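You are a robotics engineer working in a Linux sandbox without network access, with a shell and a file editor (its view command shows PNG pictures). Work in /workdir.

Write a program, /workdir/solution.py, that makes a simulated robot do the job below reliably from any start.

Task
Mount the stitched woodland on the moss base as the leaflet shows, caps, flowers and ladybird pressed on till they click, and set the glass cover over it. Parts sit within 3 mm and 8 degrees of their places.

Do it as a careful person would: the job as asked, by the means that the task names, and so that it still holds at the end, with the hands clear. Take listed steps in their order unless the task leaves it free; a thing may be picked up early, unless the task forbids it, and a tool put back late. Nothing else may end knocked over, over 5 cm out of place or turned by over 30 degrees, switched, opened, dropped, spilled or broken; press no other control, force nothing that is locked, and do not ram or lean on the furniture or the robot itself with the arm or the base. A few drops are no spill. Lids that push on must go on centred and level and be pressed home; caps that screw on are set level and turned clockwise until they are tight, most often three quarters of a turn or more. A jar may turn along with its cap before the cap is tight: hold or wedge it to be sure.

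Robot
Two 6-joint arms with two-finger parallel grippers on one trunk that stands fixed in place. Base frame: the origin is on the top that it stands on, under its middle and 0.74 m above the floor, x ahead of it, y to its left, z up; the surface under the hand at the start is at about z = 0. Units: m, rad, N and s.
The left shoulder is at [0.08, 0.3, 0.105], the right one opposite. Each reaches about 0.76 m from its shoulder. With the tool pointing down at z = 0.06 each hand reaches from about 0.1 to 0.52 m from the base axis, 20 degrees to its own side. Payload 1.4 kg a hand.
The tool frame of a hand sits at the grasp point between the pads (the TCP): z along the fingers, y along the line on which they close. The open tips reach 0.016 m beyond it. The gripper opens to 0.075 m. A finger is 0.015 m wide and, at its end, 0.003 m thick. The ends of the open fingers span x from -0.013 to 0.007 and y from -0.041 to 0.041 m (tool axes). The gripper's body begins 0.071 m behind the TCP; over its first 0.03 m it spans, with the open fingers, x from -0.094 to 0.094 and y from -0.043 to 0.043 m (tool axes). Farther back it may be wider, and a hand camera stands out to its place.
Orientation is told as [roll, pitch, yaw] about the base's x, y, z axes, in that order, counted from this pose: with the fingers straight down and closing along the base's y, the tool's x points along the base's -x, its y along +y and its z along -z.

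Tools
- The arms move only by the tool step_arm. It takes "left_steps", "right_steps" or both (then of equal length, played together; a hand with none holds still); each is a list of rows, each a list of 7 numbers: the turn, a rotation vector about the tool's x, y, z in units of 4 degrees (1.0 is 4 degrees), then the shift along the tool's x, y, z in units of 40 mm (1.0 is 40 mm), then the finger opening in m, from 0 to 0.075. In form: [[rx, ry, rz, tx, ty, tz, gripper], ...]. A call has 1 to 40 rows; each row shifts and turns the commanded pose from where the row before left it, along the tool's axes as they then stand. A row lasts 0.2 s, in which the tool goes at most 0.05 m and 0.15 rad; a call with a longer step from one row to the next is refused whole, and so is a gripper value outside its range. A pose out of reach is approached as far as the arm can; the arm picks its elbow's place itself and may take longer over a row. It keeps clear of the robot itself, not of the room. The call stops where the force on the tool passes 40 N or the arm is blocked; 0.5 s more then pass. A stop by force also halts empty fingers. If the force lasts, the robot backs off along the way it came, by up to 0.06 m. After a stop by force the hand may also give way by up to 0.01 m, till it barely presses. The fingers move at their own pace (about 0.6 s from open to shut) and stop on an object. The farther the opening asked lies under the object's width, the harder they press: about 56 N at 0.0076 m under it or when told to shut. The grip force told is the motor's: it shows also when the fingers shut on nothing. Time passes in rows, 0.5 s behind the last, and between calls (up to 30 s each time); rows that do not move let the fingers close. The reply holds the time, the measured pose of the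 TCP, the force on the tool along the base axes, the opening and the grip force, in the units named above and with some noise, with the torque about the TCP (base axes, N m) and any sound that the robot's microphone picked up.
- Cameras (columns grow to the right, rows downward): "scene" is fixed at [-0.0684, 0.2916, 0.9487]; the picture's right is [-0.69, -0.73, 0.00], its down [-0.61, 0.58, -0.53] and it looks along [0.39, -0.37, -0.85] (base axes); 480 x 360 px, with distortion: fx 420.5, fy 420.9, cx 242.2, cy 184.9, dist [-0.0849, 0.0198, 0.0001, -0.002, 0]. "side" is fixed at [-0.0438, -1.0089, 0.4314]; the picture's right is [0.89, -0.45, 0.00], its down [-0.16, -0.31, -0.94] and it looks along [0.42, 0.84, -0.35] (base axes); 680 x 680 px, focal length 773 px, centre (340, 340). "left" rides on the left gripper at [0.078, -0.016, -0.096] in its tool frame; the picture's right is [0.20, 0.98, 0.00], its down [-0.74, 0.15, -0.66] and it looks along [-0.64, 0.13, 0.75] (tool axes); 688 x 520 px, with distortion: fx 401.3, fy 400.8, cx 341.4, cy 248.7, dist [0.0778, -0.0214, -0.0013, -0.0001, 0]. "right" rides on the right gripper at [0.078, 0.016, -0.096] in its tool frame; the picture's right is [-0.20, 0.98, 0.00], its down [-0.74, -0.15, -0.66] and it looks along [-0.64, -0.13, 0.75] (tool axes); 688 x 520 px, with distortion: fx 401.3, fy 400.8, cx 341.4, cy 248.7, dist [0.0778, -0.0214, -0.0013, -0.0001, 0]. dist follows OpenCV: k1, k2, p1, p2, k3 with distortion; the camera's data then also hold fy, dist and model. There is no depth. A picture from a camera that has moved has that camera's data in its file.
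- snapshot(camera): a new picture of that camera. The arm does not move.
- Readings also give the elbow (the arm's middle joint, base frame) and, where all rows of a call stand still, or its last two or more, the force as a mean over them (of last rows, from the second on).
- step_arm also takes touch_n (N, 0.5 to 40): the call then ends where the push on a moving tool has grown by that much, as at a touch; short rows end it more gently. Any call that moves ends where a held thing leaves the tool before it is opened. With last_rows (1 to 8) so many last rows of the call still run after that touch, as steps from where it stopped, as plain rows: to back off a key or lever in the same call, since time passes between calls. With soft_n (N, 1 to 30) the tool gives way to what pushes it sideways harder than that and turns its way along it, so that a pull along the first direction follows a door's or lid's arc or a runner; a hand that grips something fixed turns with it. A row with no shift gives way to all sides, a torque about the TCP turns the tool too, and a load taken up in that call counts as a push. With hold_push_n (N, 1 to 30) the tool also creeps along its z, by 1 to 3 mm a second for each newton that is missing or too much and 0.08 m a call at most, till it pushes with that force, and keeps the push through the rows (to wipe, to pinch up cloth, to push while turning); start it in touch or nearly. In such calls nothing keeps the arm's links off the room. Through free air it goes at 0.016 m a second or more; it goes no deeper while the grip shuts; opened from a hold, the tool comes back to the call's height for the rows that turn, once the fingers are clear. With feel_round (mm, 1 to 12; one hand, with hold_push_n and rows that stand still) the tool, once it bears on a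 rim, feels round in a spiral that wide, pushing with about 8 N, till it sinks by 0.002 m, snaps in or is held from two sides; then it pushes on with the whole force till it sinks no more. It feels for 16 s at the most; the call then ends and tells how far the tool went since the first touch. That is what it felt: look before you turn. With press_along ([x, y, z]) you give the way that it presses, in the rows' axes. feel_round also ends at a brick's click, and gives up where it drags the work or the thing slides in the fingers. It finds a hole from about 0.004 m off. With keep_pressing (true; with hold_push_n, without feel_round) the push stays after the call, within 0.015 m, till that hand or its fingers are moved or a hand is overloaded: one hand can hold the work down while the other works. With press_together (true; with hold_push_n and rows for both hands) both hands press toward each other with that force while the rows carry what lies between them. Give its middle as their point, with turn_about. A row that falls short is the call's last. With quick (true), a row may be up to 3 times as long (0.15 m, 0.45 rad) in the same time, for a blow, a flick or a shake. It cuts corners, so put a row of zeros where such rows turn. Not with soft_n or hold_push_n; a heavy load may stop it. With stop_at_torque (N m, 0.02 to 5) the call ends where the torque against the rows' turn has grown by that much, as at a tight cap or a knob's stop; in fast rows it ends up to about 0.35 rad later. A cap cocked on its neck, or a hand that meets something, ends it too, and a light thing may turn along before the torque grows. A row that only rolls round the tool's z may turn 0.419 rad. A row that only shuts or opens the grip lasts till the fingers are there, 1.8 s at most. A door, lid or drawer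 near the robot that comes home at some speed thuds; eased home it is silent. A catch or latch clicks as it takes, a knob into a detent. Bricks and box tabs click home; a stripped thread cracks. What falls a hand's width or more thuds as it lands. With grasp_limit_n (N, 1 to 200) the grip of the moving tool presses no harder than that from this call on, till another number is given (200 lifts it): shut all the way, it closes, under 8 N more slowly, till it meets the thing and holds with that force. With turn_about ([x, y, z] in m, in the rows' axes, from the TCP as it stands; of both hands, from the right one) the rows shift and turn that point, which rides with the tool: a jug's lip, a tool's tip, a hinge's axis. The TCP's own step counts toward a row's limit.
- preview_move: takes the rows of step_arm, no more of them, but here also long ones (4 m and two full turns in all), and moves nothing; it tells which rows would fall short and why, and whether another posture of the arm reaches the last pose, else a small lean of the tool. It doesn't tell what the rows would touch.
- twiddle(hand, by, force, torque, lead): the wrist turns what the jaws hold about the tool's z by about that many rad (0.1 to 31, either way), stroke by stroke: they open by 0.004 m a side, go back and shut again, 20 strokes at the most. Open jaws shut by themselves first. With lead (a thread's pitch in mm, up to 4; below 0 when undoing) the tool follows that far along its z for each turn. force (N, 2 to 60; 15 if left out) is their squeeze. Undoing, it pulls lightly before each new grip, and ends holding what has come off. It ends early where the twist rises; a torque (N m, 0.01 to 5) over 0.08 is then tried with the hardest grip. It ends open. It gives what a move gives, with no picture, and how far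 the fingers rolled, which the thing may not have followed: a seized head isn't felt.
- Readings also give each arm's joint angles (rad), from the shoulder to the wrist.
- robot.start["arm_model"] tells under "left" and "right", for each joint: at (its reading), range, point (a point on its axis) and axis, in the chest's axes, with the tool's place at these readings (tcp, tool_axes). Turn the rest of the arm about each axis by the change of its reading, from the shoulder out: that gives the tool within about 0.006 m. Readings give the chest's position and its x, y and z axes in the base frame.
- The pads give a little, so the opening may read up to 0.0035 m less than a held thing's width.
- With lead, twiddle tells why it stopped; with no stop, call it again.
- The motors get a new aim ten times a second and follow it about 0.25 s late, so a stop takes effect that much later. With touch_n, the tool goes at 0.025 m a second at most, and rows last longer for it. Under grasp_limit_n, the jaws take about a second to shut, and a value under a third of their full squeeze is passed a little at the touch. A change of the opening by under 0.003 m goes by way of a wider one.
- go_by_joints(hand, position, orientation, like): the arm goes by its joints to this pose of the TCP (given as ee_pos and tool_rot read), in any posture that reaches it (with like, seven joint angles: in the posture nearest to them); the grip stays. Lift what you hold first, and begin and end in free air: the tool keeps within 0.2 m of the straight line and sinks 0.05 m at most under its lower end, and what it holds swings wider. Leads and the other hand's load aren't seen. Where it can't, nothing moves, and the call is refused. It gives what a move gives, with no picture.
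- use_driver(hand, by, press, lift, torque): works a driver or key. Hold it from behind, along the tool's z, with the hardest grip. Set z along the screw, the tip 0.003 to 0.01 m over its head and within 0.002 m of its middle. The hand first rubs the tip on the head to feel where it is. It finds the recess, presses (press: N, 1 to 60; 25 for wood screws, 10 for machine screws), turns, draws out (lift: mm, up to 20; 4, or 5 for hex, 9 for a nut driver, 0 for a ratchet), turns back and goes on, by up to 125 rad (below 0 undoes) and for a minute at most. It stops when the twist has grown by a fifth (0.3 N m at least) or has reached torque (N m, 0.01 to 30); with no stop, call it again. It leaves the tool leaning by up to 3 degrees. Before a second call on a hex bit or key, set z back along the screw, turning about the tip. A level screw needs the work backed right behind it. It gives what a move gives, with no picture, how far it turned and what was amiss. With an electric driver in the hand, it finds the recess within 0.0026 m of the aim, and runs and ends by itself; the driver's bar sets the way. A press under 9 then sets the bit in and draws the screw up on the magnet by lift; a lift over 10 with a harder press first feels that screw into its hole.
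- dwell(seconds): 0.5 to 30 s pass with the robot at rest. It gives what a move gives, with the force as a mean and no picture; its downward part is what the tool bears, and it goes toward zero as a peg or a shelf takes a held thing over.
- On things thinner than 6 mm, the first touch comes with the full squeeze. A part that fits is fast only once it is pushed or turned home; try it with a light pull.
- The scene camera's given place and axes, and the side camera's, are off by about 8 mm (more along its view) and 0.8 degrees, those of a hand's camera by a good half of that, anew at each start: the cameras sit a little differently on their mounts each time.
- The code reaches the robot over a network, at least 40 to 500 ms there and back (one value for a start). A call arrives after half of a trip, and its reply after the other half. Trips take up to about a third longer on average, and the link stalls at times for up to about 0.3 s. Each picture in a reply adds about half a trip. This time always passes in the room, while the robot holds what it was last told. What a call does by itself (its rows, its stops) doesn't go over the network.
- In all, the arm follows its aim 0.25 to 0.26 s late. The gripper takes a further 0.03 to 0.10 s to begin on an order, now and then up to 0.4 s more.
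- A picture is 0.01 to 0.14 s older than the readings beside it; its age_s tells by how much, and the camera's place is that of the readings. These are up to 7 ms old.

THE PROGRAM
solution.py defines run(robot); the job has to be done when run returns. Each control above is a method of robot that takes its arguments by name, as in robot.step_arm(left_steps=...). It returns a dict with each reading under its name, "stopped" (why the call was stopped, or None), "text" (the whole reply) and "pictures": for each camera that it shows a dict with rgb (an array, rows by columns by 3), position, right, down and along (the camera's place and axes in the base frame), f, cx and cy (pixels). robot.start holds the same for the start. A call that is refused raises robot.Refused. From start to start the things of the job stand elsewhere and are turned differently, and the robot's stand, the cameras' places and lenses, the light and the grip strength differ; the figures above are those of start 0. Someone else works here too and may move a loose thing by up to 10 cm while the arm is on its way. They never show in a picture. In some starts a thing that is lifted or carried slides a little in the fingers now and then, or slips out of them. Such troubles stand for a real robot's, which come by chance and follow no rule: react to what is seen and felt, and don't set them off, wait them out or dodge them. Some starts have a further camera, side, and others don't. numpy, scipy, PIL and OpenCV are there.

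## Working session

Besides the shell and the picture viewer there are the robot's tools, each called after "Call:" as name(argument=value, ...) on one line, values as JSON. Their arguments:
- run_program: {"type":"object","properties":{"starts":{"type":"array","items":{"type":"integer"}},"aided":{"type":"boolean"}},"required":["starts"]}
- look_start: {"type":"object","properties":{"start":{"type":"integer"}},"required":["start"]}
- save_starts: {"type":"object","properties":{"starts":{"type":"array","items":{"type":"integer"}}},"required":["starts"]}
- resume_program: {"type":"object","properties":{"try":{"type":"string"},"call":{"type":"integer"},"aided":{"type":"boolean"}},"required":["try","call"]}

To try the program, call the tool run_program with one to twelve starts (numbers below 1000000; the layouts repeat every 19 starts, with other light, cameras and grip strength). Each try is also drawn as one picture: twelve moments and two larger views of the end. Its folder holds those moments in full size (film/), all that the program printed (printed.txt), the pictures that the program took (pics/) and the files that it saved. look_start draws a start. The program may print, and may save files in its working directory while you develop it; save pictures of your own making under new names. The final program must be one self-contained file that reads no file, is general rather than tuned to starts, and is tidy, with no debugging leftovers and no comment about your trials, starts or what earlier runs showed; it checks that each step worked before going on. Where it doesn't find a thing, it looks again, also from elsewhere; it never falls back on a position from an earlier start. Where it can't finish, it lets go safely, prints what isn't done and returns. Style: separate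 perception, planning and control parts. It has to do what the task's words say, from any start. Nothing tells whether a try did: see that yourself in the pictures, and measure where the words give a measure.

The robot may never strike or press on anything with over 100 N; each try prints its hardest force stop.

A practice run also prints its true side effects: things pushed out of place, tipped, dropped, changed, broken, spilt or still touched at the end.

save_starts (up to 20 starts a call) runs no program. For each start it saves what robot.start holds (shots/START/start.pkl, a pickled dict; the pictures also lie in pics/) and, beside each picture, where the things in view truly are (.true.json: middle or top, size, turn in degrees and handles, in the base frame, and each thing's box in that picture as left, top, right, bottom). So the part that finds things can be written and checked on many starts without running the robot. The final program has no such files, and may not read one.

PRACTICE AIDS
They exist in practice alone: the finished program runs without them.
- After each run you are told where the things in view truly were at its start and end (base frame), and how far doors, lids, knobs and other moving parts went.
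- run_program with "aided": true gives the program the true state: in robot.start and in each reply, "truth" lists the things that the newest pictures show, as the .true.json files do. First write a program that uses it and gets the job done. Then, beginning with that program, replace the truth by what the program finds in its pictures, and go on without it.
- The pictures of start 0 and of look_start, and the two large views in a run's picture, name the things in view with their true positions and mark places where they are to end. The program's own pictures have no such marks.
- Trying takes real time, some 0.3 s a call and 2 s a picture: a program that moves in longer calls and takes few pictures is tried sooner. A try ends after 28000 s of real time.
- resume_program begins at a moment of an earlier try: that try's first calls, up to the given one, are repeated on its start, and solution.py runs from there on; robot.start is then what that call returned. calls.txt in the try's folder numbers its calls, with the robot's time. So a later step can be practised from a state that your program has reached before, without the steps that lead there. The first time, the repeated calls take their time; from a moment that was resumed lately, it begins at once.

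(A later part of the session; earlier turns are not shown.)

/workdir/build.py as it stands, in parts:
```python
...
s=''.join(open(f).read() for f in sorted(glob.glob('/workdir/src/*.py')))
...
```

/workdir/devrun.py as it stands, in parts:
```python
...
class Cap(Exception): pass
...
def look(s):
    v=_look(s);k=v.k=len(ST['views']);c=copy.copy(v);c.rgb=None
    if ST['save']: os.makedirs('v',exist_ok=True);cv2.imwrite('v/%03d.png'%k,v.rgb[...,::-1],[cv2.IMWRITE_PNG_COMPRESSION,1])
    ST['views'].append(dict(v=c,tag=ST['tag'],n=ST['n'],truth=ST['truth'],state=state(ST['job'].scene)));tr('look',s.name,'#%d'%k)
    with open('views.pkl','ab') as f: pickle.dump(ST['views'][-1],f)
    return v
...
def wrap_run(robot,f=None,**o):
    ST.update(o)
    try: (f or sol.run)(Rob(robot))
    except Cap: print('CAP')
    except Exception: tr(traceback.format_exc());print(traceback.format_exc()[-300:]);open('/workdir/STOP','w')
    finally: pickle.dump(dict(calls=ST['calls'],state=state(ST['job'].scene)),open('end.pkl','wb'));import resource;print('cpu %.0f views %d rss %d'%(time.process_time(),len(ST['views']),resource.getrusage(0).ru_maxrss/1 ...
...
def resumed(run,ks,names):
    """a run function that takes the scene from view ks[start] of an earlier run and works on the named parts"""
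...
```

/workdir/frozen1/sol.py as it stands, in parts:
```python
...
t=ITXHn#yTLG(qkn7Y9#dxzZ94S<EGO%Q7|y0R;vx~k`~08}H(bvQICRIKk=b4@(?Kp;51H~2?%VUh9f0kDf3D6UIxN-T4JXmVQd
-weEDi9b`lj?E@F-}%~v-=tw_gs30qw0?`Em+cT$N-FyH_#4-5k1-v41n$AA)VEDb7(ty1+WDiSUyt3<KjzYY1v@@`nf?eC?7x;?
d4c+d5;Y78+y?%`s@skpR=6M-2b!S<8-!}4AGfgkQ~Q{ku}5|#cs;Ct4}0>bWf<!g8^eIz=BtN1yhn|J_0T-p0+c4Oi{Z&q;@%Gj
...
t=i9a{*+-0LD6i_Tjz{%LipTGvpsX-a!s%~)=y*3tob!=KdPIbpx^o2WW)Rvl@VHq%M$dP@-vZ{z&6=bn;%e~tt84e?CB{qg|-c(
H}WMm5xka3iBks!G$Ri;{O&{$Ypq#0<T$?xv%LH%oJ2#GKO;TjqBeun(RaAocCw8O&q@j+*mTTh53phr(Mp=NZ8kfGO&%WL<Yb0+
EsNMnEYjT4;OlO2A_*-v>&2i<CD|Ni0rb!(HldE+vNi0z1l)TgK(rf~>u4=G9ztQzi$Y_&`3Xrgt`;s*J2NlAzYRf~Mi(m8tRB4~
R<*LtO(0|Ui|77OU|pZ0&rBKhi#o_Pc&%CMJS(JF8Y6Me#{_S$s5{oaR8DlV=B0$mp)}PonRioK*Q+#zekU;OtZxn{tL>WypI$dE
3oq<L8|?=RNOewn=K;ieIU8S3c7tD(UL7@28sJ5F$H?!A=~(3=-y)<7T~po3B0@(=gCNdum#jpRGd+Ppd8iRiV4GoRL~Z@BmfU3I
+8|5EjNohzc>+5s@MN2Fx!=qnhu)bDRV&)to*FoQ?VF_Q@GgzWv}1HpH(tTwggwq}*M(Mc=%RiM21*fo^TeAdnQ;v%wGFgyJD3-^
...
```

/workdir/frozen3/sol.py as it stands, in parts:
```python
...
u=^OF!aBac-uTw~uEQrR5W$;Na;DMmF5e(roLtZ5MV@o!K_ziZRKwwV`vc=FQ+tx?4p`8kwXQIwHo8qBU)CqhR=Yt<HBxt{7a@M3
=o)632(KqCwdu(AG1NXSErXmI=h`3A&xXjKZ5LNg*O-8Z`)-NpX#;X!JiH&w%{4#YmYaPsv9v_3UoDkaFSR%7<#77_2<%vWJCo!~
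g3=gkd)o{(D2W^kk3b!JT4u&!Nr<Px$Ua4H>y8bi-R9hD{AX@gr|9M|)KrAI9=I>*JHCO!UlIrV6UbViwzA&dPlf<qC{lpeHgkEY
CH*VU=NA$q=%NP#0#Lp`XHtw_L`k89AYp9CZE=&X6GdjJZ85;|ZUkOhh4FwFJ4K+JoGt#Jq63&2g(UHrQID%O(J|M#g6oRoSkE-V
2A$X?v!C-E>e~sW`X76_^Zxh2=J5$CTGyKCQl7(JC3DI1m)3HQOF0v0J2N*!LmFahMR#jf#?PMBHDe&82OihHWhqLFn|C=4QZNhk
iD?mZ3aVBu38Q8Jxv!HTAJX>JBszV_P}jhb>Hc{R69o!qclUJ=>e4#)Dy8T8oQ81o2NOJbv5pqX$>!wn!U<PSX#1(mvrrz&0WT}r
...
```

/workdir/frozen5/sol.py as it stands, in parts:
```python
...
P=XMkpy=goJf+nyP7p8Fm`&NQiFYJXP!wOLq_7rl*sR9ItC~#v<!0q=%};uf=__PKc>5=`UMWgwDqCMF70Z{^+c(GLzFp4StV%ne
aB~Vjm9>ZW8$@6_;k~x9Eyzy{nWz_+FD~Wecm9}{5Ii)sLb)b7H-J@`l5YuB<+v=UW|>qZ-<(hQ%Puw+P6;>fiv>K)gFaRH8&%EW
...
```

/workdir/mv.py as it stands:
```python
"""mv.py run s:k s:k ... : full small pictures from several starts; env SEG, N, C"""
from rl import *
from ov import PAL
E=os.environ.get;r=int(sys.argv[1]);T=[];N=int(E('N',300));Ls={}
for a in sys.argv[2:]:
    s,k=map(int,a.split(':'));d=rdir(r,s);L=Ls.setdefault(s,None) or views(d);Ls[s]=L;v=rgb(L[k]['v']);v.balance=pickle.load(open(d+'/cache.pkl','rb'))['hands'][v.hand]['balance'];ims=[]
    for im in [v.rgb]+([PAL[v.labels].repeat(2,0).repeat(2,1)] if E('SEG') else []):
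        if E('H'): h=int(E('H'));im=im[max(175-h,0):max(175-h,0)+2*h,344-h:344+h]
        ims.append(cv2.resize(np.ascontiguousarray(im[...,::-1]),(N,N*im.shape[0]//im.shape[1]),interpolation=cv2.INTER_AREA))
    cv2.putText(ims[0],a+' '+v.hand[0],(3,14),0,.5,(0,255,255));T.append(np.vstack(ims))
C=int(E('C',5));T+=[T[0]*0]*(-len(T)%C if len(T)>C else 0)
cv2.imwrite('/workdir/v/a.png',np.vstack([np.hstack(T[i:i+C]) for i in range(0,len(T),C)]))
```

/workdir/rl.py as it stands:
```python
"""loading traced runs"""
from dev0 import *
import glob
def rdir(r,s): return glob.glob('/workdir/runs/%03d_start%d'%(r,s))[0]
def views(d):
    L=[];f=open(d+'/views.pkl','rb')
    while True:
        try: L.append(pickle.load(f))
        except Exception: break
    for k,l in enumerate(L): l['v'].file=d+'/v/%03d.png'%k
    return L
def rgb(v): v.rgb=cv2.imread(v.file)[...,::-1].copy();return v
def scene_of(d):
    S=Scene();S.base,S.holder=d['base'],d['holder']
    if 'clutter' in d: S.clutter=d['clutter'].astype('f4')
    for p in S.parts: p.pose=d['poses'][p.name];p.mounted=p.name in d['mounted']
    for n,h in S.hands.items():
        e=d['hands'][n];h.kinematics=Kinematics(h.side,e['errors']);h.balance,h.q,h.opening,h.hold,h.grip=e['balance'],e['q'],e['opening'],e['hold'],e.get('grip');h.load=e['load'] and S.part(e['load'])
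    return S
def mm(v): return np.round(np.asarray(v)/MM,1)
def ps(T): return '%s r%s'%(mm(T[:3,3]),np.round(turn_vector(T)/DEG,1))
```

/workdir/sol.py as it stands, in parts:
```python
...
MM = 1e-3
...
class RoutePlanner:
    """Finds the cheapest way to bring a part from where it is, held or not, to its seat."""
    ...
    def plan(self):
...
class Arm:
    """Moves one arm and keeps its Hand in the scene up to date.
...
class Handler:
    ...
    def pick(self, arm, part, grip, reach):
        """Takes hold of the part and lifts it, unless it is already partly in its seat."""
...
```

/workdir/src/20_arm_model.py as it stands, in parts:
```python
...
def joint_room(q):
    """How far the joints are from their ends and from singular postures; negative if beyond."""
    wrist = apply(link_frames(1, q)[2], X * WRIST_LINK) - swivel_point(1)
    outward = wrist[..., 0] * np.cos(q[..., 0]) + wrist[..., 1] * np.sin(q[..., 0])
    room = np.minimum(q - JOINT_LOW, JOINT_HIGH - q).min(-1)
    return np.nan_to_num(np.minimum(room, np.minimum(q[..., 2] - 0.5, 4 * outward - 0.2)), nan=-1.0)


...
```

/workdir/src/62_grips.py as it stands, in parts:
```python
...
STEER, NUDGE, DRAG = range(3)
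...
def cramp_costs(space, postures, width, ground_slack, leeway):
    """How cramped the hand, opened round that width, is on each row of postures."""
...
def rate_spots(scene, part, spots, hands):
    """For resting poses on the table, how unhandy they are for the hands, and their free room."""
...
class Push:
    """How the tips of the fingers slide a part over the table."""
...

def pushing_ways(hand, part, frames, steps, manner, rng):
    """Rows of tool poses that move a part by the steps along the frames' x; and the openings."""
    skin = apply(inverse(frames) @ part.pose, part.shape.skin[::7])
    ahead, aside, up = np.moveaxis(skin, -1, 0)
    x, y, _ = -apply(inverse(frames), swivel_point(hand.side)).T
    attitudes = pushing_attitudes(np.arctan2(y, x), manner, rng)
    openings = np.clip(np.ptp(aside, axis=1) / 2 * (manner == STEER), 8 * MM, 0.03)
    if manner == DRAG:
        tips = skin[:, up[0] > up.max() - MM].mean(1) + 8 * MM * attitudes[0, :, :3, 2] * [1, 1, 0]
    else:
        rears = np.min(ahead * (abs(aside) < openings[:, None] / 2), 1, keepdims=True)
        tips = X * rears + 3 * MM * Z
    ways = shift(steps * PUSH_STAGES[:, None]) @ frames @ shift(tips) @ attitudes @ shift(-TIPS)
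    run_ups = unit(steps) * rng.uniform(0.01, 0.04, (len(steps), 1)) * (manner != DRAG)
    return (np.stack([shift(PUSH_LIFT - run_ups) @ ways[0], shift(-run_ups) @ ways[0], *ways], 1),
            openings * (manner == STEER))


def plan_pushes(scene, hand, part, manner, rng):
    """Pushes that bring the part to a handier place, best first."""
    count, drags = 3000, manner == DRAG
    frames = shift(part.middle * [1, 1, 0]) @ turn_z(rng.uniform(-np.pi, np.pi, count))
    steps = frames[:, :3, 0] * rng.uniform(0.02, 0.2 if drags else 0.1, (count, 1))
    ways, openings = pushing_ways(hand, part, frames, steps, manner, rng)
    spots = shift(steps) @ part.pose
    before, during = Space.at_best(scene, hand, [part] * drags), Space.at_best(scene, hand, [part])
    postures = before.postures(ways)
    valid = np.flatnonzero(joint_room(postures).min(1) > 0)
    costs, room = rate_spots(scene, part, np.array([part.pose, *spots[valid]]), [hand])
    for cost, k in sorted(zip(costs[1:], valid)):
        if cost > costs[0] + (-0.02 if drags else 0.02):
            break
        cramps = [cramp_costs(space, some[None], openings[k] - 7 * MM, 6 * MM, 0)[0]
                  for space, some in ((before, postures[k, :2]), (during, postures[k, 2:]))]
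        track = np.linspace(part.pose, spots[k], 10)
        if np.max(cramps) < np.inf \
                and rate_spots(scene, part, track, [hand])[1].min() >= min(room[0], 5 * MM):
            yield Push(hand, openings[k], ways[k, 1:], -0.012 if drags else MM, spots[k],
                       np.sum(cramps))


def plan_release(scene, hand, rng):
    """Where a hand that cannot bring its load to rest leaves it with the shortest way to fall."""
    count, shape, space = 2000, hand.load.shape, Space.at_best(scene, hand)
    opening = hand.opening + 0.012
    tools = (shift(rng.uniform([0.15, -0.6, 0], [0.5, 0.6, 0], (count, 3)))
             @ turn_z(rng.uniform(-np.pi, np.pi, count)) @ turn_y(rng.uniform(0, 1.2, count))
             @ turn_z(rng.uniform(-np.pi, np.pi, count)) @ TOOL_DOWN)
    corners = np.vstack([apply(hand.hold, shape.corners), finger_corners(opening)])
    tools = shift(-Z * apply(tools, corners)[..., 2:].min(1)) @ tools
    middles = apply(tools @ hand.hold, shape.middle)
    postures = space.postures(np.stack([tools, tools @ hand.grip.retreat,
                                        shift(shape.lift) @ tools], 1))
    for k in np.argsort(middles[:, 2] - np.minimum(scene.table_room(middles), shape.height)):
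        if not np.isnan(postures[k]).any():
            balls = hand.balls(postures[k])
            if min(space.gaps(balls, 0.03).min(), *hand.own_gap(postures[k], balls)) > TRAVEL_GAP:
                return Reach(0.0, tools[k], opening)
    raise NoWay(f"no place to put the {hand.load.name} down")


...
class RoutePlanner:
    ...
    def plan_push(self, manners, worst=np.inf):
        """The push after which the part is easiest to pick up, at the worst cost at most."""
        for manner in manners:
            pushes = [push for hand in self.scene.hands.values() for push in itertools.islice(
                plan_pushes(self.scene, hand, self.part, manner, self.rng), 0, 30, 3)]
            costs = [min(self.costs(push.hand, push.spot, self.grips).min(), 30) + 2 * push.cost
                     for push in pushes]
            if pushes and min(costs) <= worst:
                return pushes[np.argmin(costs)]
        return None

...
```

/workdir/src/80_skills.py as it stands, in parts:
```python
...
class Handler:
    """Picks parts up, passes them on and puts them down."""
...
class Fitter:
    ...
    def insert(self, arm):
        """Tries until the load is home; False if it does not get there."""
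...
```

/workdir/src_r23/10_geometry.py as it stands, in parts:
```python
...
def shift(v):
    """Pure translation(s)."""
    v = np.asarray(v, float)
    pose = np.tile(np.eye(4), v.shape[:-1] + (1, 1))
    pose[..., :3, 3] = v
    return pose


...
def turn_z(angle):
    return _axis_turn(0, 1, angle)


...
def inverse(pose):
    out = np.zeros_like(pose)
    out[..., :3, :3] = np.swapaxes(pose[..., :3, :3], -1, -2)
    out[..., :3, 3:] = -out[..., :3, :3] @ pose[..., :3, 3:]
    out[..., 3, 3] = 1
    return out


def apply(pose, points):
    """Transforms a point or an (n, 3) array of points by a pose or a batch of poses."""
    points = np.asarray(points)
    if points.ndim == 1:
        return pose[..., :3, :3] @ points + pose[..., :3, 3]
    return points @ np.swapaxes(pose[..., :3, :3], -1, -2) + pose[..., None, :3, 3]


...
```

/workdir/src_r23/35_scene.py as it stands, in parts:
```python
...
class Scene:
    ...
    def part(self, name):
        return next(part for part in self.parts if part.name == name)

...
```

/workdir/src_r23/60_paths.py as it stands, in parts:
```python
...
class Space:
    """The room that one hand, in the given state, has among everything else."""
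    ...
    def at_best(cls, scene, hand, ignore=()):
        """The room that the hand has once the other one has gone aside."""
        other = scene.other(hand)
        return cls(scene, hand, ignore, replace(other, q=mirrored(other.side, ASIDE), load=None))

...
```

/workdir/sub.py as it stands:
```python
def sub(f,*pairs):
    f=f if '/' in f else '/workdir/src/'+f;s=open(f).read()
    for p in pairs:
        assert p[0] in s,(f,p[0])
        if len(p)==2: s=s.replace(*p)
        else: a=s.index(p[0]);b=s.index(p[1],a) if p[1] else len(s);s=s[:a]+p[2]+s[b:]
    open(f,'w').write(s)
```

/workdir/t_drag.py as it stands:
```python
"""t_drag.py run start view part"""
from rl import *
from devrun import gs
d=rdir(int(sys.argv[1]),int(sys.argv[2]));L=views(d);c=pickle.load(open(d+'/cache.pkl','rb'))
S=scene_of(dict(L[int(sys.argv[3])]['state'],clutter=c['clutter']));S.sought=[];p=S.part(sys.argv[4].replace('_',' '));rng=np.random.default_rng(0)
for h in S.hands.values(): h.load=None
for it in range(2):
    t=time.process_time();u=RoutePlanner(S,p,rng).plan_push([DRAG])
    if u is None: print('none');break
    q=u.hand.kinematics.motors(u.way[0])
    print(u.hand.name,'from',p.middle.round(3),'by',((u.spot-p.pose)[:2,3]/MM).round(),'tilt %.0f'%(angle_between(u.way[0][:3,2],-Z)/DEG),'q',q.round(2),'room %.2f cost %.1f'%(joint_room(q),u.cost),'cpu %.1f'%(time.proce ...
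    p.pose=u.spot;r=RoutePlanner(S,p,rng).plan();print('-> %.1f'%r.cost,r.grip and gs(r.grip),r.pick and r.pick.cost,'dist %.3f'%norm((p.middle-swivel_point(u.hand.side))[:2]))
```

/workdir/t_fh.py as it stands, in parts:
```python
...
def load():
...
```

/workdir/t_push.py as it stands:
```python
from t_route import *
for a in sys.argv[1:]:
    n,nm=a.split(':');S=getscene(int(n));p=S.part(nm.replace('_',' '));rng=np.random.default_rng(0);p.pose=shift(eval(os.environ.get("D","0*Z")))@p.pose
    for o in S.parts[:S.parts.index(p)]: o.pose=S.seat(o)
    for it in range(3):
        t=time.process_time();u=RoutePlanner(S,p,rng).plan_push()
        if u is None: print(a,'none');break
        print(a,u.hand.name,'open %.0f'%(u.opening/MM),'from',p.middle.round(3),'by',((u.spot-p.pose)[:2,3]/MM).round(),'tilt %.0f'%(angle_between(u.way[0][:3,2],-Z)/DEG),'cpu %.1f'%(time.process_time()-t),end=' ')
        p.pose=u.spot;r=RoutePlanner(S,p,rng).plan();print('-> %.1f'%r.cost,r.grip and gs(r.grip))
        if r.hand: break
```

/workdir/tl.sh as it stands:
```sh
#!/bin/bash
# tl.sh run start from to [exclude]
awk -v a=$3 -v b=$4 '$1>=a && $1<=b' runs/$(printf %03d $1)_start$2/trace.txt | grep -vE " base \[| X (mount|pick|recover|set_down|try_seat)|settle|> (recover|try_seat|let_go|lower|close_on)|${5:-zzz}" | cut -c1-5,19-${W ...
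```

```bash
cd /workdir; ls STOP; sed -i 's/^    ST.update(o)$/    global T0;T0=time.time();ST.update(o)/' devrun.py; grep -n "global T0" devrun.py
```

```text
85:    global T0;T0=time.time();ST.update(o)ls: cannot access 'STOP': No such file or directory
```

Call:
resume_program(try="023_start68", call=281, aided=true)

```text
start 68: the program ran to its end; ended at 755 s after 90 calls; force stops 0; side effects: none; picture: runs/025_start68/film.png
truly, at the start (base frame, m): moss base middle [0.281, 0.363, 0.017], turned 15.0 degrees; stitched snail middle [0.079, 0.751, 0.018], turned 56.0 degrees; stitched acorn middle [0.448, 0.33, 0.021], turned -85.0 degrees; stitched acorn middle [0.058, 0.495, 0.021], turned -127.0 degrees; tall fern middle [0.611, 0.74, 0.005], turned -33.0 degrees; short fern middle [0.457, 0.399, 0.005], turned 121.0 degrees; short toadstool stalk middle [0.482, 0.536, 0.023], turned -175.0 degrees; medium toadstool stalk middle [0.512, 0.604, 0.033], turned 52.0 degrees; tall toadstool stalk middle [0.421, 0.69, 0.05], turned -90.0 degrees; short flower stem middle [0.162, 0.631, 0.027], turned 140.0 degrees; tall flower stem middle [0.421, 0.62, 0.046], turned -90.0 degrees; glass cover middle [0.443, -0.023, 0.091], turned -164.0 degrees; toadstool cap middle [0.278, -0.027, 0.009], turned 99.0 degrees; toadstool cap middle [0.161, 0.184, 0.01], turned -16.0 degrees; toadstool cap middle [0.468, 0.268, 0.014], turned -13.0 degrees; flower head middle [0.354, 0.618, 0.027], turned 48.0 degrees
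truly, at the end (base frame, m): moss base middle [0.281, 0.363, 0.017], turned 14.0 degrees; stitched snail middle [0.288, 0.303, 0.041], turned 14.0 degrees; stitched acorn middle [0.266, 0.337, 0.043], turned -176.0 degrees; stitched acorn middle [0.337, 0.321, 0.043], turned 45.0 degrees; tall fern middle [0.227, 0.403, 0.073], turned 14.0 degrees; short fern middle [0.457, 0.399, 0.005], turned 121.0 degrees; short toadstool stalk middle [0.305, 0.349, 0.045], turned 28.0 degrees; medium toadstool stalk middle [0.232, 0.359, 0.055], turned 4.0 degrees; tall toadstool stalk middle [0.276, 0.394, 0.066], turned -105.0 degrees; short flower stem middle [0.162, 0.631, 0.027], turned 140.0 degrees; tall flower stem middle [0.421, 0.62, 0.046], turned -90.0 degrees; glass cover middle [0.443, -0.023, 0.091], turned -164.0 degrees; toadstool cap middle [0.278, -0.027, 0.009], turned 99.0 degrees; toadstool cap middle [0.161, 0.184, 0.01], turned -16.0 degrees; toadstool cap middle [0.468, 0.268, 0.014], turned -13.0 degrees; flower head middle [0.354, 0.618, 0.027], turned 48.0 degrees
Setback: the left hand did not get hold of the tall fern.
tall fern True
cpu 22 views 24 rss 215
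```

```bash
cd /workdir; W=160 ./tl.sh 25 68 0 70 "travel\|look\|glance\|dip\|relax"
```

```text
 0 plan tall fern cost 17.5 left 14/2/-140 pick takers
 0 > pick ('left', 'tall fern', '[585.3 691.5 4.5] r[29.3 111.6 103.8]')
 3 travel left [0.63 0.99 0.9 0.43 0.08 -0.12] miss [3.1 -1.2 3.2]
 4 look left #0
 4 confirm tall fern 0.74 [0.2 1.7 -1.9] r[0.2 0. 0.6]
 5 glide miss [6.2 -0.1 7.5] F[1. 0.1 4.5] w24.5 
 8 look left #1
 8 reach_round d [2.9 -1.5 0.9] 0.51
 14 glide miss [1.1 -0.2 -0.6] F[7. 4.7 -0.7] w26.0 
 14 X close_on Lost the left hand did not get hold of the tall fern
 14 PRINT Setback: the left hand did not get hold of the tall fern.
 14 > seek ['tall fern']
 15 travel left [0.85 0.8 0.83 0.8 -0.48 -1.52] miss [2.8 -0.9 2.7]
 16 look left #2
 17 travel left [0.6 0.76 0.77 1.13 0.34 1.31] miss [-2.8 2.4 0.2]
 18 look left #3
 19 travel left [0.64 0.71 1.21 0.43 0.22 -1.97] miss [2.6 -3.7 2.8]
 20 look left #4
 20 = [('tall fern', '[600.4 695.6 4.3] r[20.3 118.6 114.3]')]
 20 seated False tall fern 0.77 [460.5 238.6 -70.7] r[-89.4 26.8 -26.3] T tilt 93
 20 plan tall fern cost 23.1 left 5/2/-125 pick takers
 20 > pick ('left', 'tall fern', '[600.4 695.6 4.3] r[20.3 118.6 114.3]')
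 22 travel left [0.82 0.98 1.29 -0.17 -0.44 -1.27] miss [2.7 -1.8 3.9]
 23 look left #5
 23 confirm tall fern 0.71 [-1.1 0.5 -1.2] r[-0.1 -0. 1.9]
 24 glide miss [-1.6 1.4 6. ] F[-2.4 -2.1 2.5] w14.9 
 26 look left #6
 26 reach_round d [5.3 0.4 -0.5] 0.78
 33 = F[-0.7 -0.6 0.3] w3.7
 34 glide miss [0.2 0.7 -1.3] F[-0.2 0. -3.4] w3.7 
 35 look left #7
 35 measure_load 0.65/0.65 hold [3.4 -0.8 3.9] r[-0.1 -2.4 -0.6] T tilt 97
 35 plan tall fern cost 11.0 left 5/3/-123 takers
 35 > hand_over left
 37 travel left [-0.45 -0.02 1.77 -0.05 -0.97 -1.31] miss [4.5 1. 0.9]
 40 travel right [0.38 -0.51 2.44 -0.58 0.39 1.64] miss [0.5 -1.7 -2. ]
 41 look right #8
 42 look left #9
 42 measure_load 0.70/0.70 hold [3.6 -0.1 4.1] r[0.3 -6.1 -0.7] T tilt 83
 43 glide miss [0.1 -0.5 -0.5] F[-2.8 -1.9 -1.2] w22.0 
 44 = F[-2.4 -3.6 0.3] w4.3
 45 relax 
 47 glide miss [0.3 -1.9 -0.7] F[3.1 -2.4 1.4] w12.7 
 48 look right #10
 49 look left #11
 49 measure_load 0.72/0.72 hold [1.2 -0.8 0.4] r[0.4 0.6 -0.3] T tilt 83
 49 plan tall fern cost 6.4 right 5/40/-111 takers
 49 > hand_over right
 50 travel left [0.8 -0.3 1.35 1.3 0. 0. ] miss [2.9 0.1 -0.7]
 51 travel right [0.29 -0.33 2.08 0.14 0.52 -1.24] miss [0.2 2.3 -1.5]
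 53 travel left [-0.59 0.08 1.68 0.12 -0.75 1.27] miss [2.1 2.8 2.2]
 54 look left #12
 55 look right #13
 55 measure_load 0.63/0.63 hold [1.3 -0.7 0.4] r[0.4 1.1 -0.3] T tilt 72
 56 glide miss [1.1 1.3 -0.6] F[-3.2 3.3 -2.2] w21.7 
 58 = F[-1.9 0.9 -0.1] w4.3
 59 relax 
 61 glide miss [-0.2 1.2 1.6] F[2. 1.4 2.1] w13.3 
 62 look left #14
 63 look right #15
 63 measure_load 0.71/0.71 hold [0.6 -0.7 1.1] r[-0.2 -0.6 0.2] T tilt 72
 63 plan tall fern cost 1.3 left 5/80/-9 
 63 > mount ('left', 'tall fern')
 65 travel left [0.51 -0.28 1.99 1.28 0.01 0.25] miss [1.9 0.5 0.1]
 65 > touch_down 
 66 look left #16
 66 glance_at_base off [1.8 0.8 26.3] 
 66 measure_load 0.80/0.80 hold [1.5 -0.6 1.2] r[-0.6 -1. -0.9] off [1.5 1.2 26.1] T [1.9 0.6 24.5] tilt 1
 67 glide miss [-0.4 -0.1 0.5] F[1.2 -1.3 2.3] w4.3 off [1.2 5.7 18.5]
 68 look left #17
 68 glance_at_base off [1.1 5. 18.4] T [1.9 4.7 16.5] tilt 1
 68 measure_load 0.83/0.83 hold [1.6 -0.5 1.2] r[-0.6 -1.3 -1.7] off [1.4 4.9 18.3] T [1.9 4.7 16.5] tilt 1
```

```bash
cd /workdir; cat > tmp/e.py <<'E'
import sys;sys.path.insert(0,'/workdir')
from sub import sub
sub('62_grips.py',
('def pushing_ways(','    ahead, aside','''def pushing_ways(hand, part, steps, manner, rng):
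    """Rows of tool poses that move a part by the steps, and the openings of the fingers."""
    frames = shift(part.middle * [1, 1, 0]) @ turn_z(np.arctan2(steps[:, 1], steps[:, 0]))
    skin = apply(inverse(frames) @ part.pose, part.shape.skin[::7])
'''),
('def plan_pushes(','def plan_release','''def helpful_steps(scene, hand, part, longest, least_gain, rng):
    """Free steps over the table that leave the part handier for the hand, best first."""
    count = 500
    steps = turn_z(rng.uniform(-np.pi, np.pi, count))[:, :3, 0] * rng.uniform(0.02, longest, (count, 1))
    costs, room = np.stack([rate_spots(scene, part, shift(steps * share) @ part.pose, [hand])
                            for share in np.linspace(0, 1, 8)], 1)
    helpful = (costs[-1] < costs[0] - least_gain) & (room.min(0) >= np.minimum(room[0], 5 * MM))
    return steps[helpful][np.argsort(costs[-1, helpful])]


def plan_pushes(scene, hand, part, manner, rng):
    """Pushes that bring the part to a handier place, best first."""
    drags = manner == DRAG
    steps = helpful_steps(scene, hand, part, *((0.2, 0.02) if drags else (0.1, -0.02)), rng)
    if not len(steps):
        return
    steps = np.repeat(steps, 3000 // len(steps), 0)
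    ways, openings = pushing_ways(hand, part, steps, manner, rng)
    before, during = Space.at_best(scene, hand, [part] * drags), Space.at_best(scene, hand, [part])
    postures = before.postures(ways)
    for k in np.flatnonzero(joint_room(postures).min(1) > 0):
        cost = sum(cramp_costs(space, some[None], openings[k] - 7 * MM, 6 * MM, 0)[0][0]
                   for space, some in ((before, postures[k, :2]), (during, postures[k, 2:])))
        if cost < np.inf:
            yield Push(hand, openings[k], ways[k, 1:], -0.012 if drags else MM,
                       shift(steps[k]) @ part.pose, cost)


'''),
('0, 30, 3)]','0, 120, 10)]'))
E
python3 tmp/e.py; python3 build.py; sed -i 's/rng=np.random.default_rng(0)/rng=np.random.default_rng()/' t_drag.py; for i in 1 2 3; do timeout 250 python3 t_drag.py 23 68 87 tall_fern; done; timeout 250 python3 t_drag.py 23 72 111 short_fern; sed -i 's/plan_push()/plan_push([STEER,NUDGE,DRAG])/' t_push.py; timeout 200 python3 t_push.py 45:snail 47:medium_stalk
```

```text
left from [0.612 0.733 0.002] by [-85. -23.] tilt 51 q [ 0.61  0.97  1.11  0.15 -0.09  1.31] room 0.61 cost 2.4 cpu 3.6 -> 13.5 14/2/-125 2.2076196307816973 dist 0.622
left from [0.527 0.71  0.002] by [-11. -30.] tilt 40 q [ 0.65  0.76  1.34  0.34 -0.04  1.14] room 0.84 cost 0.8 cpu 7.1 -> 14.3 20/16/-125 2.397540304795592 dist 0.594
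left from [0.612 0.733 0.002] by [-72. -18.] tilt 38 q [ 0.71  1.12  0.74  0.61  0.01 -1.8 ] room 0.24 cost 1.1 cpu 3.7 -> 13.7 14/2/-125 2.3677120206307105 dist 0.635
left from [0.54  0.715 0.002] by [  6. -40.] tilt 35 q [ 0.78  0.94  0.97  0.62 -0.08 -0.96] room 0.47 cost 0.7 cpu 6.6 -> 13.5 14/2/-125 2.1816351070400404 dist 0.614
left from [0.612 0.733 0.002] by [-96. -85.] tilt 49 q [ 0.65  1.    1.01  0.3  -0.23  1.42] room 0.51 cost 1.7 cpu 3.3 -> 14.0 14/2/-125 2.69622682875324 dist 0.574
none
left from [0.583 0.576 0.004] by [-84.  16.] tilt 47 q [0.45 0.71 1.56 0.02 0.09 1.52] room 0.54 cost 0.6 cpu 11.2 -> 10.8 14/2/80 4.527787120903483 dist 0.527
left from [0.499 0.592 0.004] by [  -6. -113.] tilt 13 q [ 0.73  0.87  0.97  1.03 -0.01 -1.62] room 0.44 cost 0.6 cpu 10.9 -> 8.3 20/15/90 2.0357032661795884 dist 0.468
45:snail left open 18 from [0.185 0.331 0.005] by [ 1. 84.] tilt 17 cpu 7.5 -> 8.8 14/2/90
47:medium_stalk right open 0 from [0.15  0.303 0.031] by [39.  2.] tilt 49 cpu 22.9 -> 2.2 13/51/20
```

Call:
resume_program(try="023_start68", call=281, aided=true)

```text
start 68: the program ran to its end; ended at 747 s after 86 calls; force stops 0; side effects: none; picture: runs/026_start68/film.png
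truly, at the start (base frame, m): moss base middle [0.281, 0.363, 0.017], turned 15.0 degrees; stitched snail middle [0.079, 0.751, 0.018], turned 56.0 degrees; stitched acorn middle [0.448, 0.33, 0.021], turned -85.0 degrees; stitched acorn middle [0.058, 0.495, 0.021], turned -127.0 degrees; tall fern middle [0.611, 0.74, 0.005], turned -33.0 degrees; short fern middle [0.457, 0.399, 0.005], turned 121.0 degrees; short toadstool stalk middle [0.482, 0.536, 0.023], turned -175.0 degrees; medium toadstool stalk middle [0.512, 0.604, 0.033], turned 52.0 degrees; tall toadstool stalk middle [0.421, 0.69, 0.05], turned -90.0 degrees; short flower stem middle [0.162, 0.631, 0.027], turned 140.0 degrees; tall flower stem middle [0.421, 0.62, 0.046], turned -90.0 degrees; glass cover middle [0.443, -0.023, 0.091], turned -164.0 degrees; toadstool cap middle [0.278, -0.027, 0.009], turned 99.0 degrees; toadstool cap middle [0.161, 0.184, 0.01], turned -16.0 degrees; toadstool cap middle [0.468, 0.268, 0.014], turned -13.0 degrees; flower head middle [0.354, 0.618, 0.027], turned 48.0 degrees
truly, at the end (base frame, m): moss base middle [0.281, 0.363, 0.017], turned 14.0 degrees; stitched snail middle [0.288, 0.303, 0.041], turned 14.0 degrees; stitched acorn middle [0.266, 0.337, 0.043], turned -176.0 degrees; stitched acorn middle [0.337, 0.321, 0.043], turned 45.0 degrees; tall fern middle [0.227, 0.403, 0.073], turned -166.0 degrees; short fern middle [0.457, 0.399, 0.005], turned 121.0 degrees; short toadstool stalk middle [0.305, 0.349, 0.045], turned 28.0 degrees; medium toadstool stalk middle [0.232, 0.359, 0.055], turned 4.0 degrees; tall toadstool stalk middle [0.276, 0.394, 0.066], turned -105.0 degrees; short flower stem middle [0.162, 0.631, 0.027], turned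 140.0 degrees; tall flower stem middle [0.421, 0.62, 0.046], turned -90.0 degrees; glass cover middle [0.443, -0.023, 0.091], turned -164.0 degrees; toadstool cap middle [0.278, -0.027, 0.009], turned 99.0 degrees; toadstool cap middle [0.161, 0.184, 0.01], turned -16.0 degrees; toadstool cap middle [0.468, 0.268, 0.014], turned -13.0 degrees; flower head middle [0.354, 0.618, 0.027], turned 48.0 degrees
Setback: the tall fern did not come along with the fingers.
tall fern True
cpu 24 views 23 rss 213
```

```bash
cd /workdir; W=160 ./tl.sh 26 68 0 50 "travel|look|glance|dip|relax"
```

```text
 0 plan tall fern cost 17.5 left 14/2/-140 pick takers
 0 > slide ('tall fern', 'left', array([-61.8, -80.1]))
 4 confirm tall fern 0.79 [-0.9 -0.8 0.2] r[0.3 -0.1 -0.2]
 5 glide miss [3.7 -1.4 8.1] F[0.2 -0.9 3.4] w0.0 
 6 glide miss [1.2 4. 3. ] F[4.6 5.3 -1.5] w0.0 
 7 glide miss [0.4 -0.2 -0.7] F[1.1 -0.2 -1.5] w0.0 
 7 > seek ['tall fern']
 13 = [('tall fern', '[577.3 690.5 4.7] r[32.9 111.7 106.2]')]
 13 seated False tall fern 0.80 [445.3 231.9 -71. ] r[-87.4 37.7 -35.7] T tilt 93
 13 X slide Trouble the tall fern did not come along with the fingers
 13 PRINT Setback: the tall fern did not come along with the fingers.
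 13 plan tall fern cost 17.4 left 14/2/-140 pick takers
 13 > pick ('left', 'tall fern', '[577.3 690.5 4.7] r[32.9 111.7 106.2]')
 16 confirm tall fern 0.65 [-1.8 -0.8 -1.5] r[-0. 0. 1.1]
 17 glide miss [2.4 -0.8 6.5] F[-0.8 -0.1 2.6] w22.9 
 21 reach_round d [0. 0. -0.] 0.36
 26 = F[-0.7 -0.2 -0.6] w12.7
 27 glide miss [0.1 0.2 -2.4] F[-0.2 0. -3.1] w12.7 
 28 measure_load 0.57/0.57 hold [2.8 -0.1 2.3] r[0.4 -2.8 -0.4] T tilt 88
 28 plan tall fern cost 11.3 left 14/2/-137 takers
 28 > hand_over left
 35 measure_load 0.73/0.73 hold [2.4 -0.9 2.4] r[-0.1 -2.8 -1.6] T tilt 61
 36 glide miss [1.3 -1.4 -1.4] F[-3.3 -2.2 -3.9] w22.0 
 38 = F[-2.1 -2. 0.2] w4.3
 41 glide miss [1.4 -0.3 0.1] F[2.7 -3. 1.2] w21.7 
 43 measure_load 0.69/0.69 hold [-0.1 -0.5 0.5] r[0.4 -1.2 -0.4] T tilt 60
 43 plan tall fern cost 6.7 right 5/38/-99 takers
 43 > hand_over right
 49 measure_load 0.67/0.67 hold [-0.2 -0.7 0.5] r[0.5 -1.6 0.3] T tilt 62
 50 glide miss [0.6 1.1 2.2] F[-1.9 1.8 -1. ] w21.7 
```

```bash
cd /workdir; grep travel runs/026_start68/trace.txt | head -1; cat > tmp/e.py <<'E'
import sys;sys.path.insert(0,'/workdir')
from sub import sub
sub('62_grips.py',
('.mean(1) + 8 * MM * attitudes[0, :, :3, 2] * [1, 1, 0]','.mean(1) - 0.016 * X'))
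E
python3 tmp/e.py; python3 build.py; cat > solution.py <<'E'
import sys;sys.path.insert(0,'/workdir')
from devrun import *
_g=Arm.glide
def g(s,*t,**k):
    if len(t)>4:
        s.look();_g(s,*t[:3]);s.look();_g(s,*t[3:]);s.look()
    else: _g(s,*t,**k)
Arm.glide=g
def p(*a): raise Cap()
Handler.pick=p
def run(robot): wrap_run(robot,resumed(23,{68:87,72:111},{68:['tall fern'],72:['short fern']}),cap=6)
E
```

```text
   3  579.9     8   travel left [ 0.81  1.03  0.99  0.08 -0.43 -1.  ] miss [ 1.6 -2.2  1.6]
```

Call:
resume_program(try="023_start68", call=281, aided=true)

```text
start 68: the program ran to its end; ended at 616 s after 17 calls; force stops 0; side effects: none; picture: runs/027_start68/film.png
truly, at the start (base frame, m): moss base middle [0.281, 0.363, 0.017], turned 15.0 degrees; stitched snail middle [0.079, 0.751, 0.018], turned 56.0 degrees; stitched acorn middle [0.448, 0.33, 0.021], turned -85.0 degrees; stitched acorn middle [0.058, 0.495, 0.021], turned -127.0 degrees; tall fern middle [0.611, 0.74, 0.005], turned -33.0 degrees; short fern middle [0.457, 0.399, 0.005], turned 121.0 degrees; short toadstool stalk middle [0.482, 0.536, 0.023], turned -175.0 degrees; medium toadstool stalk middle [0.512, 0.604, 0.033], turned 52.0 degrees; tall toadstool stalk middle [0.421, 0.69, 0.05], turned -90.0 degrees; short flower stem middle [0.162, 0.631, 0.027], turned 140.0 degrees; tall flower stem middle [0.421, 0.62, 0.046], turned -90.0 degrees; glass cover middle [0.443, -0.023, 0.091], turned -164.0 degrees; toadstool cap middle [0.278, -0.027, 0.009], turned 99.0 degrees; toadstool cap middle [0.161, 0.184, 0.01], turned -16.0 degrees; toadstool cap middle [0.468, 0.268, 0.014], turned -13.0 degrees; flower head middle [0.354, 0.618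, 0.027], turned 48.0 degrees
truly, at the end (base frame, m): moss base middle [0.281, 0.363, 0.017], turned 14.0 degrees; stitched snail middle [0.288, 0.303, 0.041], turned 14.0 degrees; stitched acorn middle [0.266, 0.337, 0.043], turned -176.0 degrees; stitched acorn middle [0.337, 0.321, 0.043], turned 45.0 degrees; tall fern middle [0.593, 0.722, 0.005], turned -32.0 degrees; short fern middle [0.457, 0.399, 0.005], turned 121.0 degrees; short toadstool stalk middle [0.305, 0.349, 0.045], turned 28.0 degrees; medium toadstool stalk middle [0.232, 0.359, 0.055], turned 4.0 degrees; tall toadstool stalk middle [0.276, 0.394, 0.066], turned -105.0 degrees; short flower stem middle [0.162, 0.631, 0.027], turned 140.0 degrees; tall flower stem middle [0.421, 0.62, 0.046], turned -90.0 degrees; glass cover middle [0.443, -0.023, 0.091], turned -164.0 degrees; toadstool cap middle [0.278, -0.027, 0.009], turned 99.0 degrees; toadstool cap middle [0.161, 0.184, 0.01], turned -16.0 degrees; toadstool cap middle [0.468, 0.268, 0.014], turned -13.0 degrees; flower head middle [0.354, 0.618, 0.027], turned 48.0 degrees
CAP
cpu 21 views 7 rss 216
```

```bash
cd /workdir; W=160 ./tl.sh 27 68 0 50 "glance|dip|relax"; cp runs/023_start68/cache.pkl runs/027_start68/; cp runs/023_start68/cache.pkl runs/026_start68/;  N=400 C=4 python3 mv.py 27 68:0 68:1 68:2 68:3
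```

```text
 0 plan tall fern cost 17.5 left 14/2/-140 pick takers
 0 > slide ('tall fern', 'left', array([-61.8, -80.1]))
 3 travel left [0.82 1.08 0.88 0.14 -0.44 -0.99] miss [2.8 -1.5 3.9]
 4 look left #0
 4 confirm tall fern 0.79 [-0.3 0.3 -0.7] r[0.2 -0.1 -0.4]
 5 glide miss [2.7 0.1 8.5] F[0.2 -0.8 3.5] w0.0 
 6 look left #1
 7 glide miss [3.2 6.7 13.2] F[5.5 5.9 0.4] w0.0 
 8 look left #2
 9 glide miss [1.8 4.5 3.6] F[4.8 5.8 0.4] w0.0 
 10 look left #3
 11 glide miss [0.3 0.5 -0.4] F[-0.8 0.7 -2.7] w0.0 
 11 > seek ['tall fern']
 12 travel left [0.49 0.64 1.07 0.93 0.33 1.68] miss [-0.7 2. 2.5]
 13 look left #4
 14 travel left [0.51 0.69 0.92 1.16 0.52 1.4 ] miss [2.5 -2.3 1.4]
 15 look left #5
 16 travel left [0.62 0.56 1.45 0.3 0.2 -1.95] miss [1.6 -1.5 3.8]
 17 look left #6
 17 = [('tall fern', '[568.5 673.6 4.4] r[33.6 112.1 107.2]')]
 17 seated False tall fern 0.75 [432.4 218. -71.1] r[-87. 38.1 -34.4] T tilt 93
 17 plan tall fern cost 16.3 left 14/2/-140 pick takers
```

View /workdir/v/a.png

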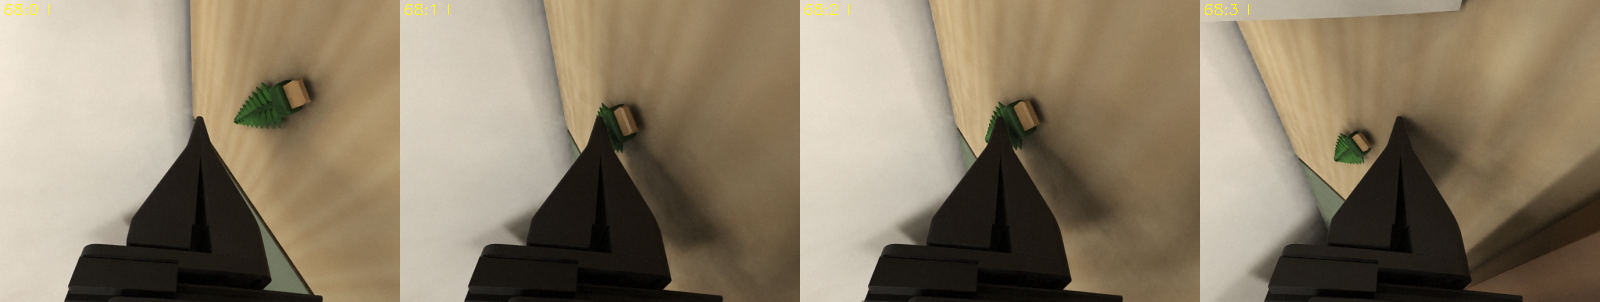

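```bash
cd /workdir; cat > t_drag2.py <<'E'
from rl import *
import sol
d=rdir(23,68);L=views(d);c=pickle.load(open(d+'/cache.pkl','rb'))
S=scene_of(dict(pickle.load(open(rdir(27,68)+'/end.pkl','rb'))['state'],clutter=c['clutter']));S.sought=[];p=S.part('tall fern');h=S.hands['left']
for seed in range(4):
    rng=np.random.default_rng(seed)
    st=helpful_steps(S,h,p,.2,.02,rng);t=time.process_time();P=list(plan_pushes(S,h,p,DRAG,rng))
    R=RoutePlanner(S,p,rng)
    print(len(st),len(P),'%.1f'%(time.process_time()-t),[(((u.spot-p.pose)[:2,3]/MM).round().tolist(),round(u.cost,1),round(R.costs(h,u.spot,R.grips).min(),1)) for u in P[:120:10]])
r=R.plan();print(r.pick.cost)
E
timeout 300 python3 t_drag2.py | sed 's/np.float64//g'
```

```text
60 11 1.8 [([-56.0, -37.0], (1.3), (2.3)), ([-3.0, -34.0], (0.7), (inf))]
68 14 1.8 [([-67.0, -39.0], (1.0), (2.2)), ([-57.0, 9.0], (0.7), (inf))]
59 7 1.9 [([-58.0, -24.0], (1.7), (2.3))]
71 10 2.0 [([-76.0, -39.0], (2.5), (2.2))]
4.979331874483265
```

```bash
cd /workdir; cat > tmp/e.py <<'E'
import sys;sys.path.insert(0,'/workdir')
from sub import sub
sub('62_grips.py',
('0, 120, 10)]\n','120)]\n            pushes = pushes[::1 + len(pushes) // 16]\n'),
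('3000 // len(steps)','6000 // len(steps)'),('-0.012 if drags','-0.017 if drags'))
E
python3 tmp/e.py; python3 build.py; cat > solution.py <<'E'
import sys;sys.path.insert(0,'/workdir')
from devrun import *
def p(*a): raise Cap()
Handler.hand_over=p
def run(robot): wrap_run(robot,resumed(23,{68:87,72:111},{68:['tall fern'],72:['short fern']}),cap=7)
E
sed -n 75,201p src/60_paths.py
```

```text
        result = np.full((len(postures), 2), -1.0)
        valid = np.flatnonzero(joint_room(postures) > 0)
        for some in np.array_split(valid, 1 + len(valid) // 300):
            if len(some):
                balls = self.hand.balls(postures[some])
                gaps = np.minimum(self.gaps(balls).min(-1), self.hand.own_gap(postures[some], balls))
                if self.hand.bears_weight:
                    hanging = self.hand.kinematics.tool(postures[some]) @ self.hand.hold
                    gaps = np.minimum(gaps, 0.045 - 0.1 * angle_between(hanging[:, :3, 2], Z))
                result[some] = np.c_[gaps, (balls[..., 2] - balls[..., 3]).min(-1)]
        return result

    def clearance(self, postures):
        return self.margins(postures)[:, 0]

    def postures(self, tools):
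        """Joint angles for the tool poses, NaN where they come too near the joints' ends."""
        q = self.hand.kinematics.motors(tools)
        return np.where((joint_room(q) > JOINT_MARGIN)[..., None], q, np.nan)

    def levelled(self, postures):
        """The postures, changed so that the load hangs upright."""
        return self.postures(np.array([
            about(tool[:3, 3], turn_onto((tool @ self.hand.hold)[:3, 2], Z)) @ tool
            for tool in self.hand.kinematics.tool(postures)]))


def plan_path(space, goal, rng):
    """Corners of a path in joint space from where the hand is to the goal (a lazy roadmap).

    Away from its ends, the path keeps a gap to everything and runs above all loose parts.
    """
    ends = np.array([space.hand.q, goal])
    ends[0] = np.clip(ends[0], JOINT_LOW + 0.002, JOINT_HIGH - 0.002)
    end_margins = space.margins(ends) - 2 * MM

    def passable(a, b, strictness):
        way = np.linspace(a, b, 3 + int(abs(b - a) @ JOINT_LEVERS / 0.02))
        from_ends = norm((way[:, None] - ends) * JOINT_LEVERS, axis=-1)[..., None]
        needed = np.minimum(np.array([TRAVEL_GAP, 0.11]) * (0.4 + 0.6 * strictness),
                            (end_margins + from_ends * [0.2, 0.25] * strictness).min(1))
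        return all(np.all(space.margins(way[k::3]) >= needed[k::3]) for k in (1, 2, 0))

    if passable(*ends, 1.0):
        return [goal]
    for count, spread, strictness in ((40, 0.3, 1.0), (100, 0.5, 0.5), (200, 0.6, 0.1)):
        tools = space.hand.kinematics.tool(ends)
        backed = [shift(Z * up) @ tools @ shift(-Z * back)
                  for up, back in ((0.04, 0), (0.1, 0), (0, 0.03), (0, 0.06), (0, 0.1))]
        raised = [ends - [0, lift, bend, 0, 0, 0]
                  for lift, bend in ((0.15, 0), (0.35, 0), (0, 0.4), (0.3, 0.4))]
        between = ends[0] + (ends[1] - ends[0]) * np.clip(rng.uniform(-0.3, 1.3, (count, 1)), 0, 1)
        scattered = between + rng.normal([0, -0.7, -0.5, 0, 0, 0], 1, (count, 6)) * spread
        if space.hand.bears_weight:
            scattered = space.levelled(np.vstack([between, scattered]))
        nodes = np.vstack([space.postures(np.concatenate(backed)), *raised, scattered])
        nodes = nodes[joint_room(nodes) > JOINT_MARGIN]
        free = space.clearance(nodes) > min(TRAVEL_GAP, end_margins[:, 0].min() + 5 * MM)
        nodes = np.vstack([ends, nodes[free]])
        lengths = norm((nodes[:, None] - nodes) * JOINT_LEVERS, axis=-1) + 0.05
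        checked = set()
        for _ in range(2 * count):
            before = dijkstra(lengths, indices=0, return_predecessors=True)[1]
            if before[1] < 0:
                break
            route = [1]
            while route[0] != 0:
                route.insert(0, before[route[0]])
            for edge in zip(route, route[1:]):
                if edge not in checked and not passable(*nodes[list(edge)], strictness):
                    lengths[edge] = lengths[edge[::-1]] = np.inf
                    break
                checked.add(edge)
            else:
                return list(nodes[route[1:]])
    raise NoWay(f"no free way for the {space.hand.name} hand")


def hidden_share(eyes, targets, balls):
    """For each eye, the share of the target points that the balls hide from it."""
    hidden = np.zeros((len(targets), len(eyes)), bool)
    for row, target in zip(hidden, targets):
        lines, offsets = eyes - target, balls[:, :3] - target
        along = np.clip(unit(lines) @ offsets.T, 0, norm(lines, axis=1)[:, None])
        squares = np.sum(offsets ** 2, 1) - 2 * along * (unit(lines) @ offsets.T) + along ** 2
        row[:] = np.any(squares < (balls[:, 3] + 1.5 * MM) ** 2, 1)
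    return hidden.mean(0)


def next_place(scene, views, hints, tried, near):
    """Where to look next for a part: at a hint, or else where the table has been seen least."""
    def tries(points):
        return np.exp(-(cdist(points, np.reshape(tried, (-1, 3))) / 0.06) ** 2).sum(1)

    if hints and tries(np.array(hints)).min() < 1.5:
        return hints[tries(np.array(hints)).argmin()]
    cells = table_cells()[::2, ::2].reshape(-1, 3)
    cells = cells[is_within_reach(cells) & (scene.clutter_distance(cells + 0.05 * Z) > 0.01)]
    seen = sum(view.material_at(view.project(cells)) != ROBOT for view in views) + 2 * tries(cells)
    near, spread = (scene.base[:3, 3], 0.4) if near is None else (near, 0.12)
    return cells[np.argmin(seen + norm(cells - near, axis=1) / spread)]


def plan_looks(space, targets, liking, rng, distances, ignore=(), count=8000):
    """Postures from which the camera sees the target points, best first.

    liking rates the vectors from the targets to the camera; higher is better.  The parts to
    ignore are those that are looked at.
    """
    hand, middle = space.hand, np.mean(targets, 0)
    around = (turn_z(rng.uniform(-np.pi, np.pi, count))
              @ turn_y(np.pi / 2 + np.arcsin(rng.uniform(0.05, 1, count)))
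              @ shift(-Z * rng.uniform(*distances, (count, 1)))
              @ turn_z(rng.uniform(-np.pi, np.pi, count)))
    # The camera aims past the targets, which then show above the finger tips.
    cameras = shift(middle) @ around @ turn_x(-rng.uniform(0.15, 0.35, count))
    postures = space.postures(cameras @ inverse(hand.kinematics.mount))
    valid = ~np.isnan(postures[:, 0])
    eyes, postures = cameras[valid, :3, 3], postures[valid]
    score = liking(eyes - middle) - 0.3 * norm((postures - hand.q) * JOINT_LEVERS, axis=1)
    other = space.scene.other(hand)
    screens = Space(space.scene, hand, ignore, replace(other, load=None)).groups
    score -= 3 * hidden_share(eyes, targets, np.vstack(screens))
    for some in np.array_split(np.argsort(-score), 1 + len(score) // 40):
        yield from postures[some][space.clearance(postures[some]) > TRAVEL_GAP]
```

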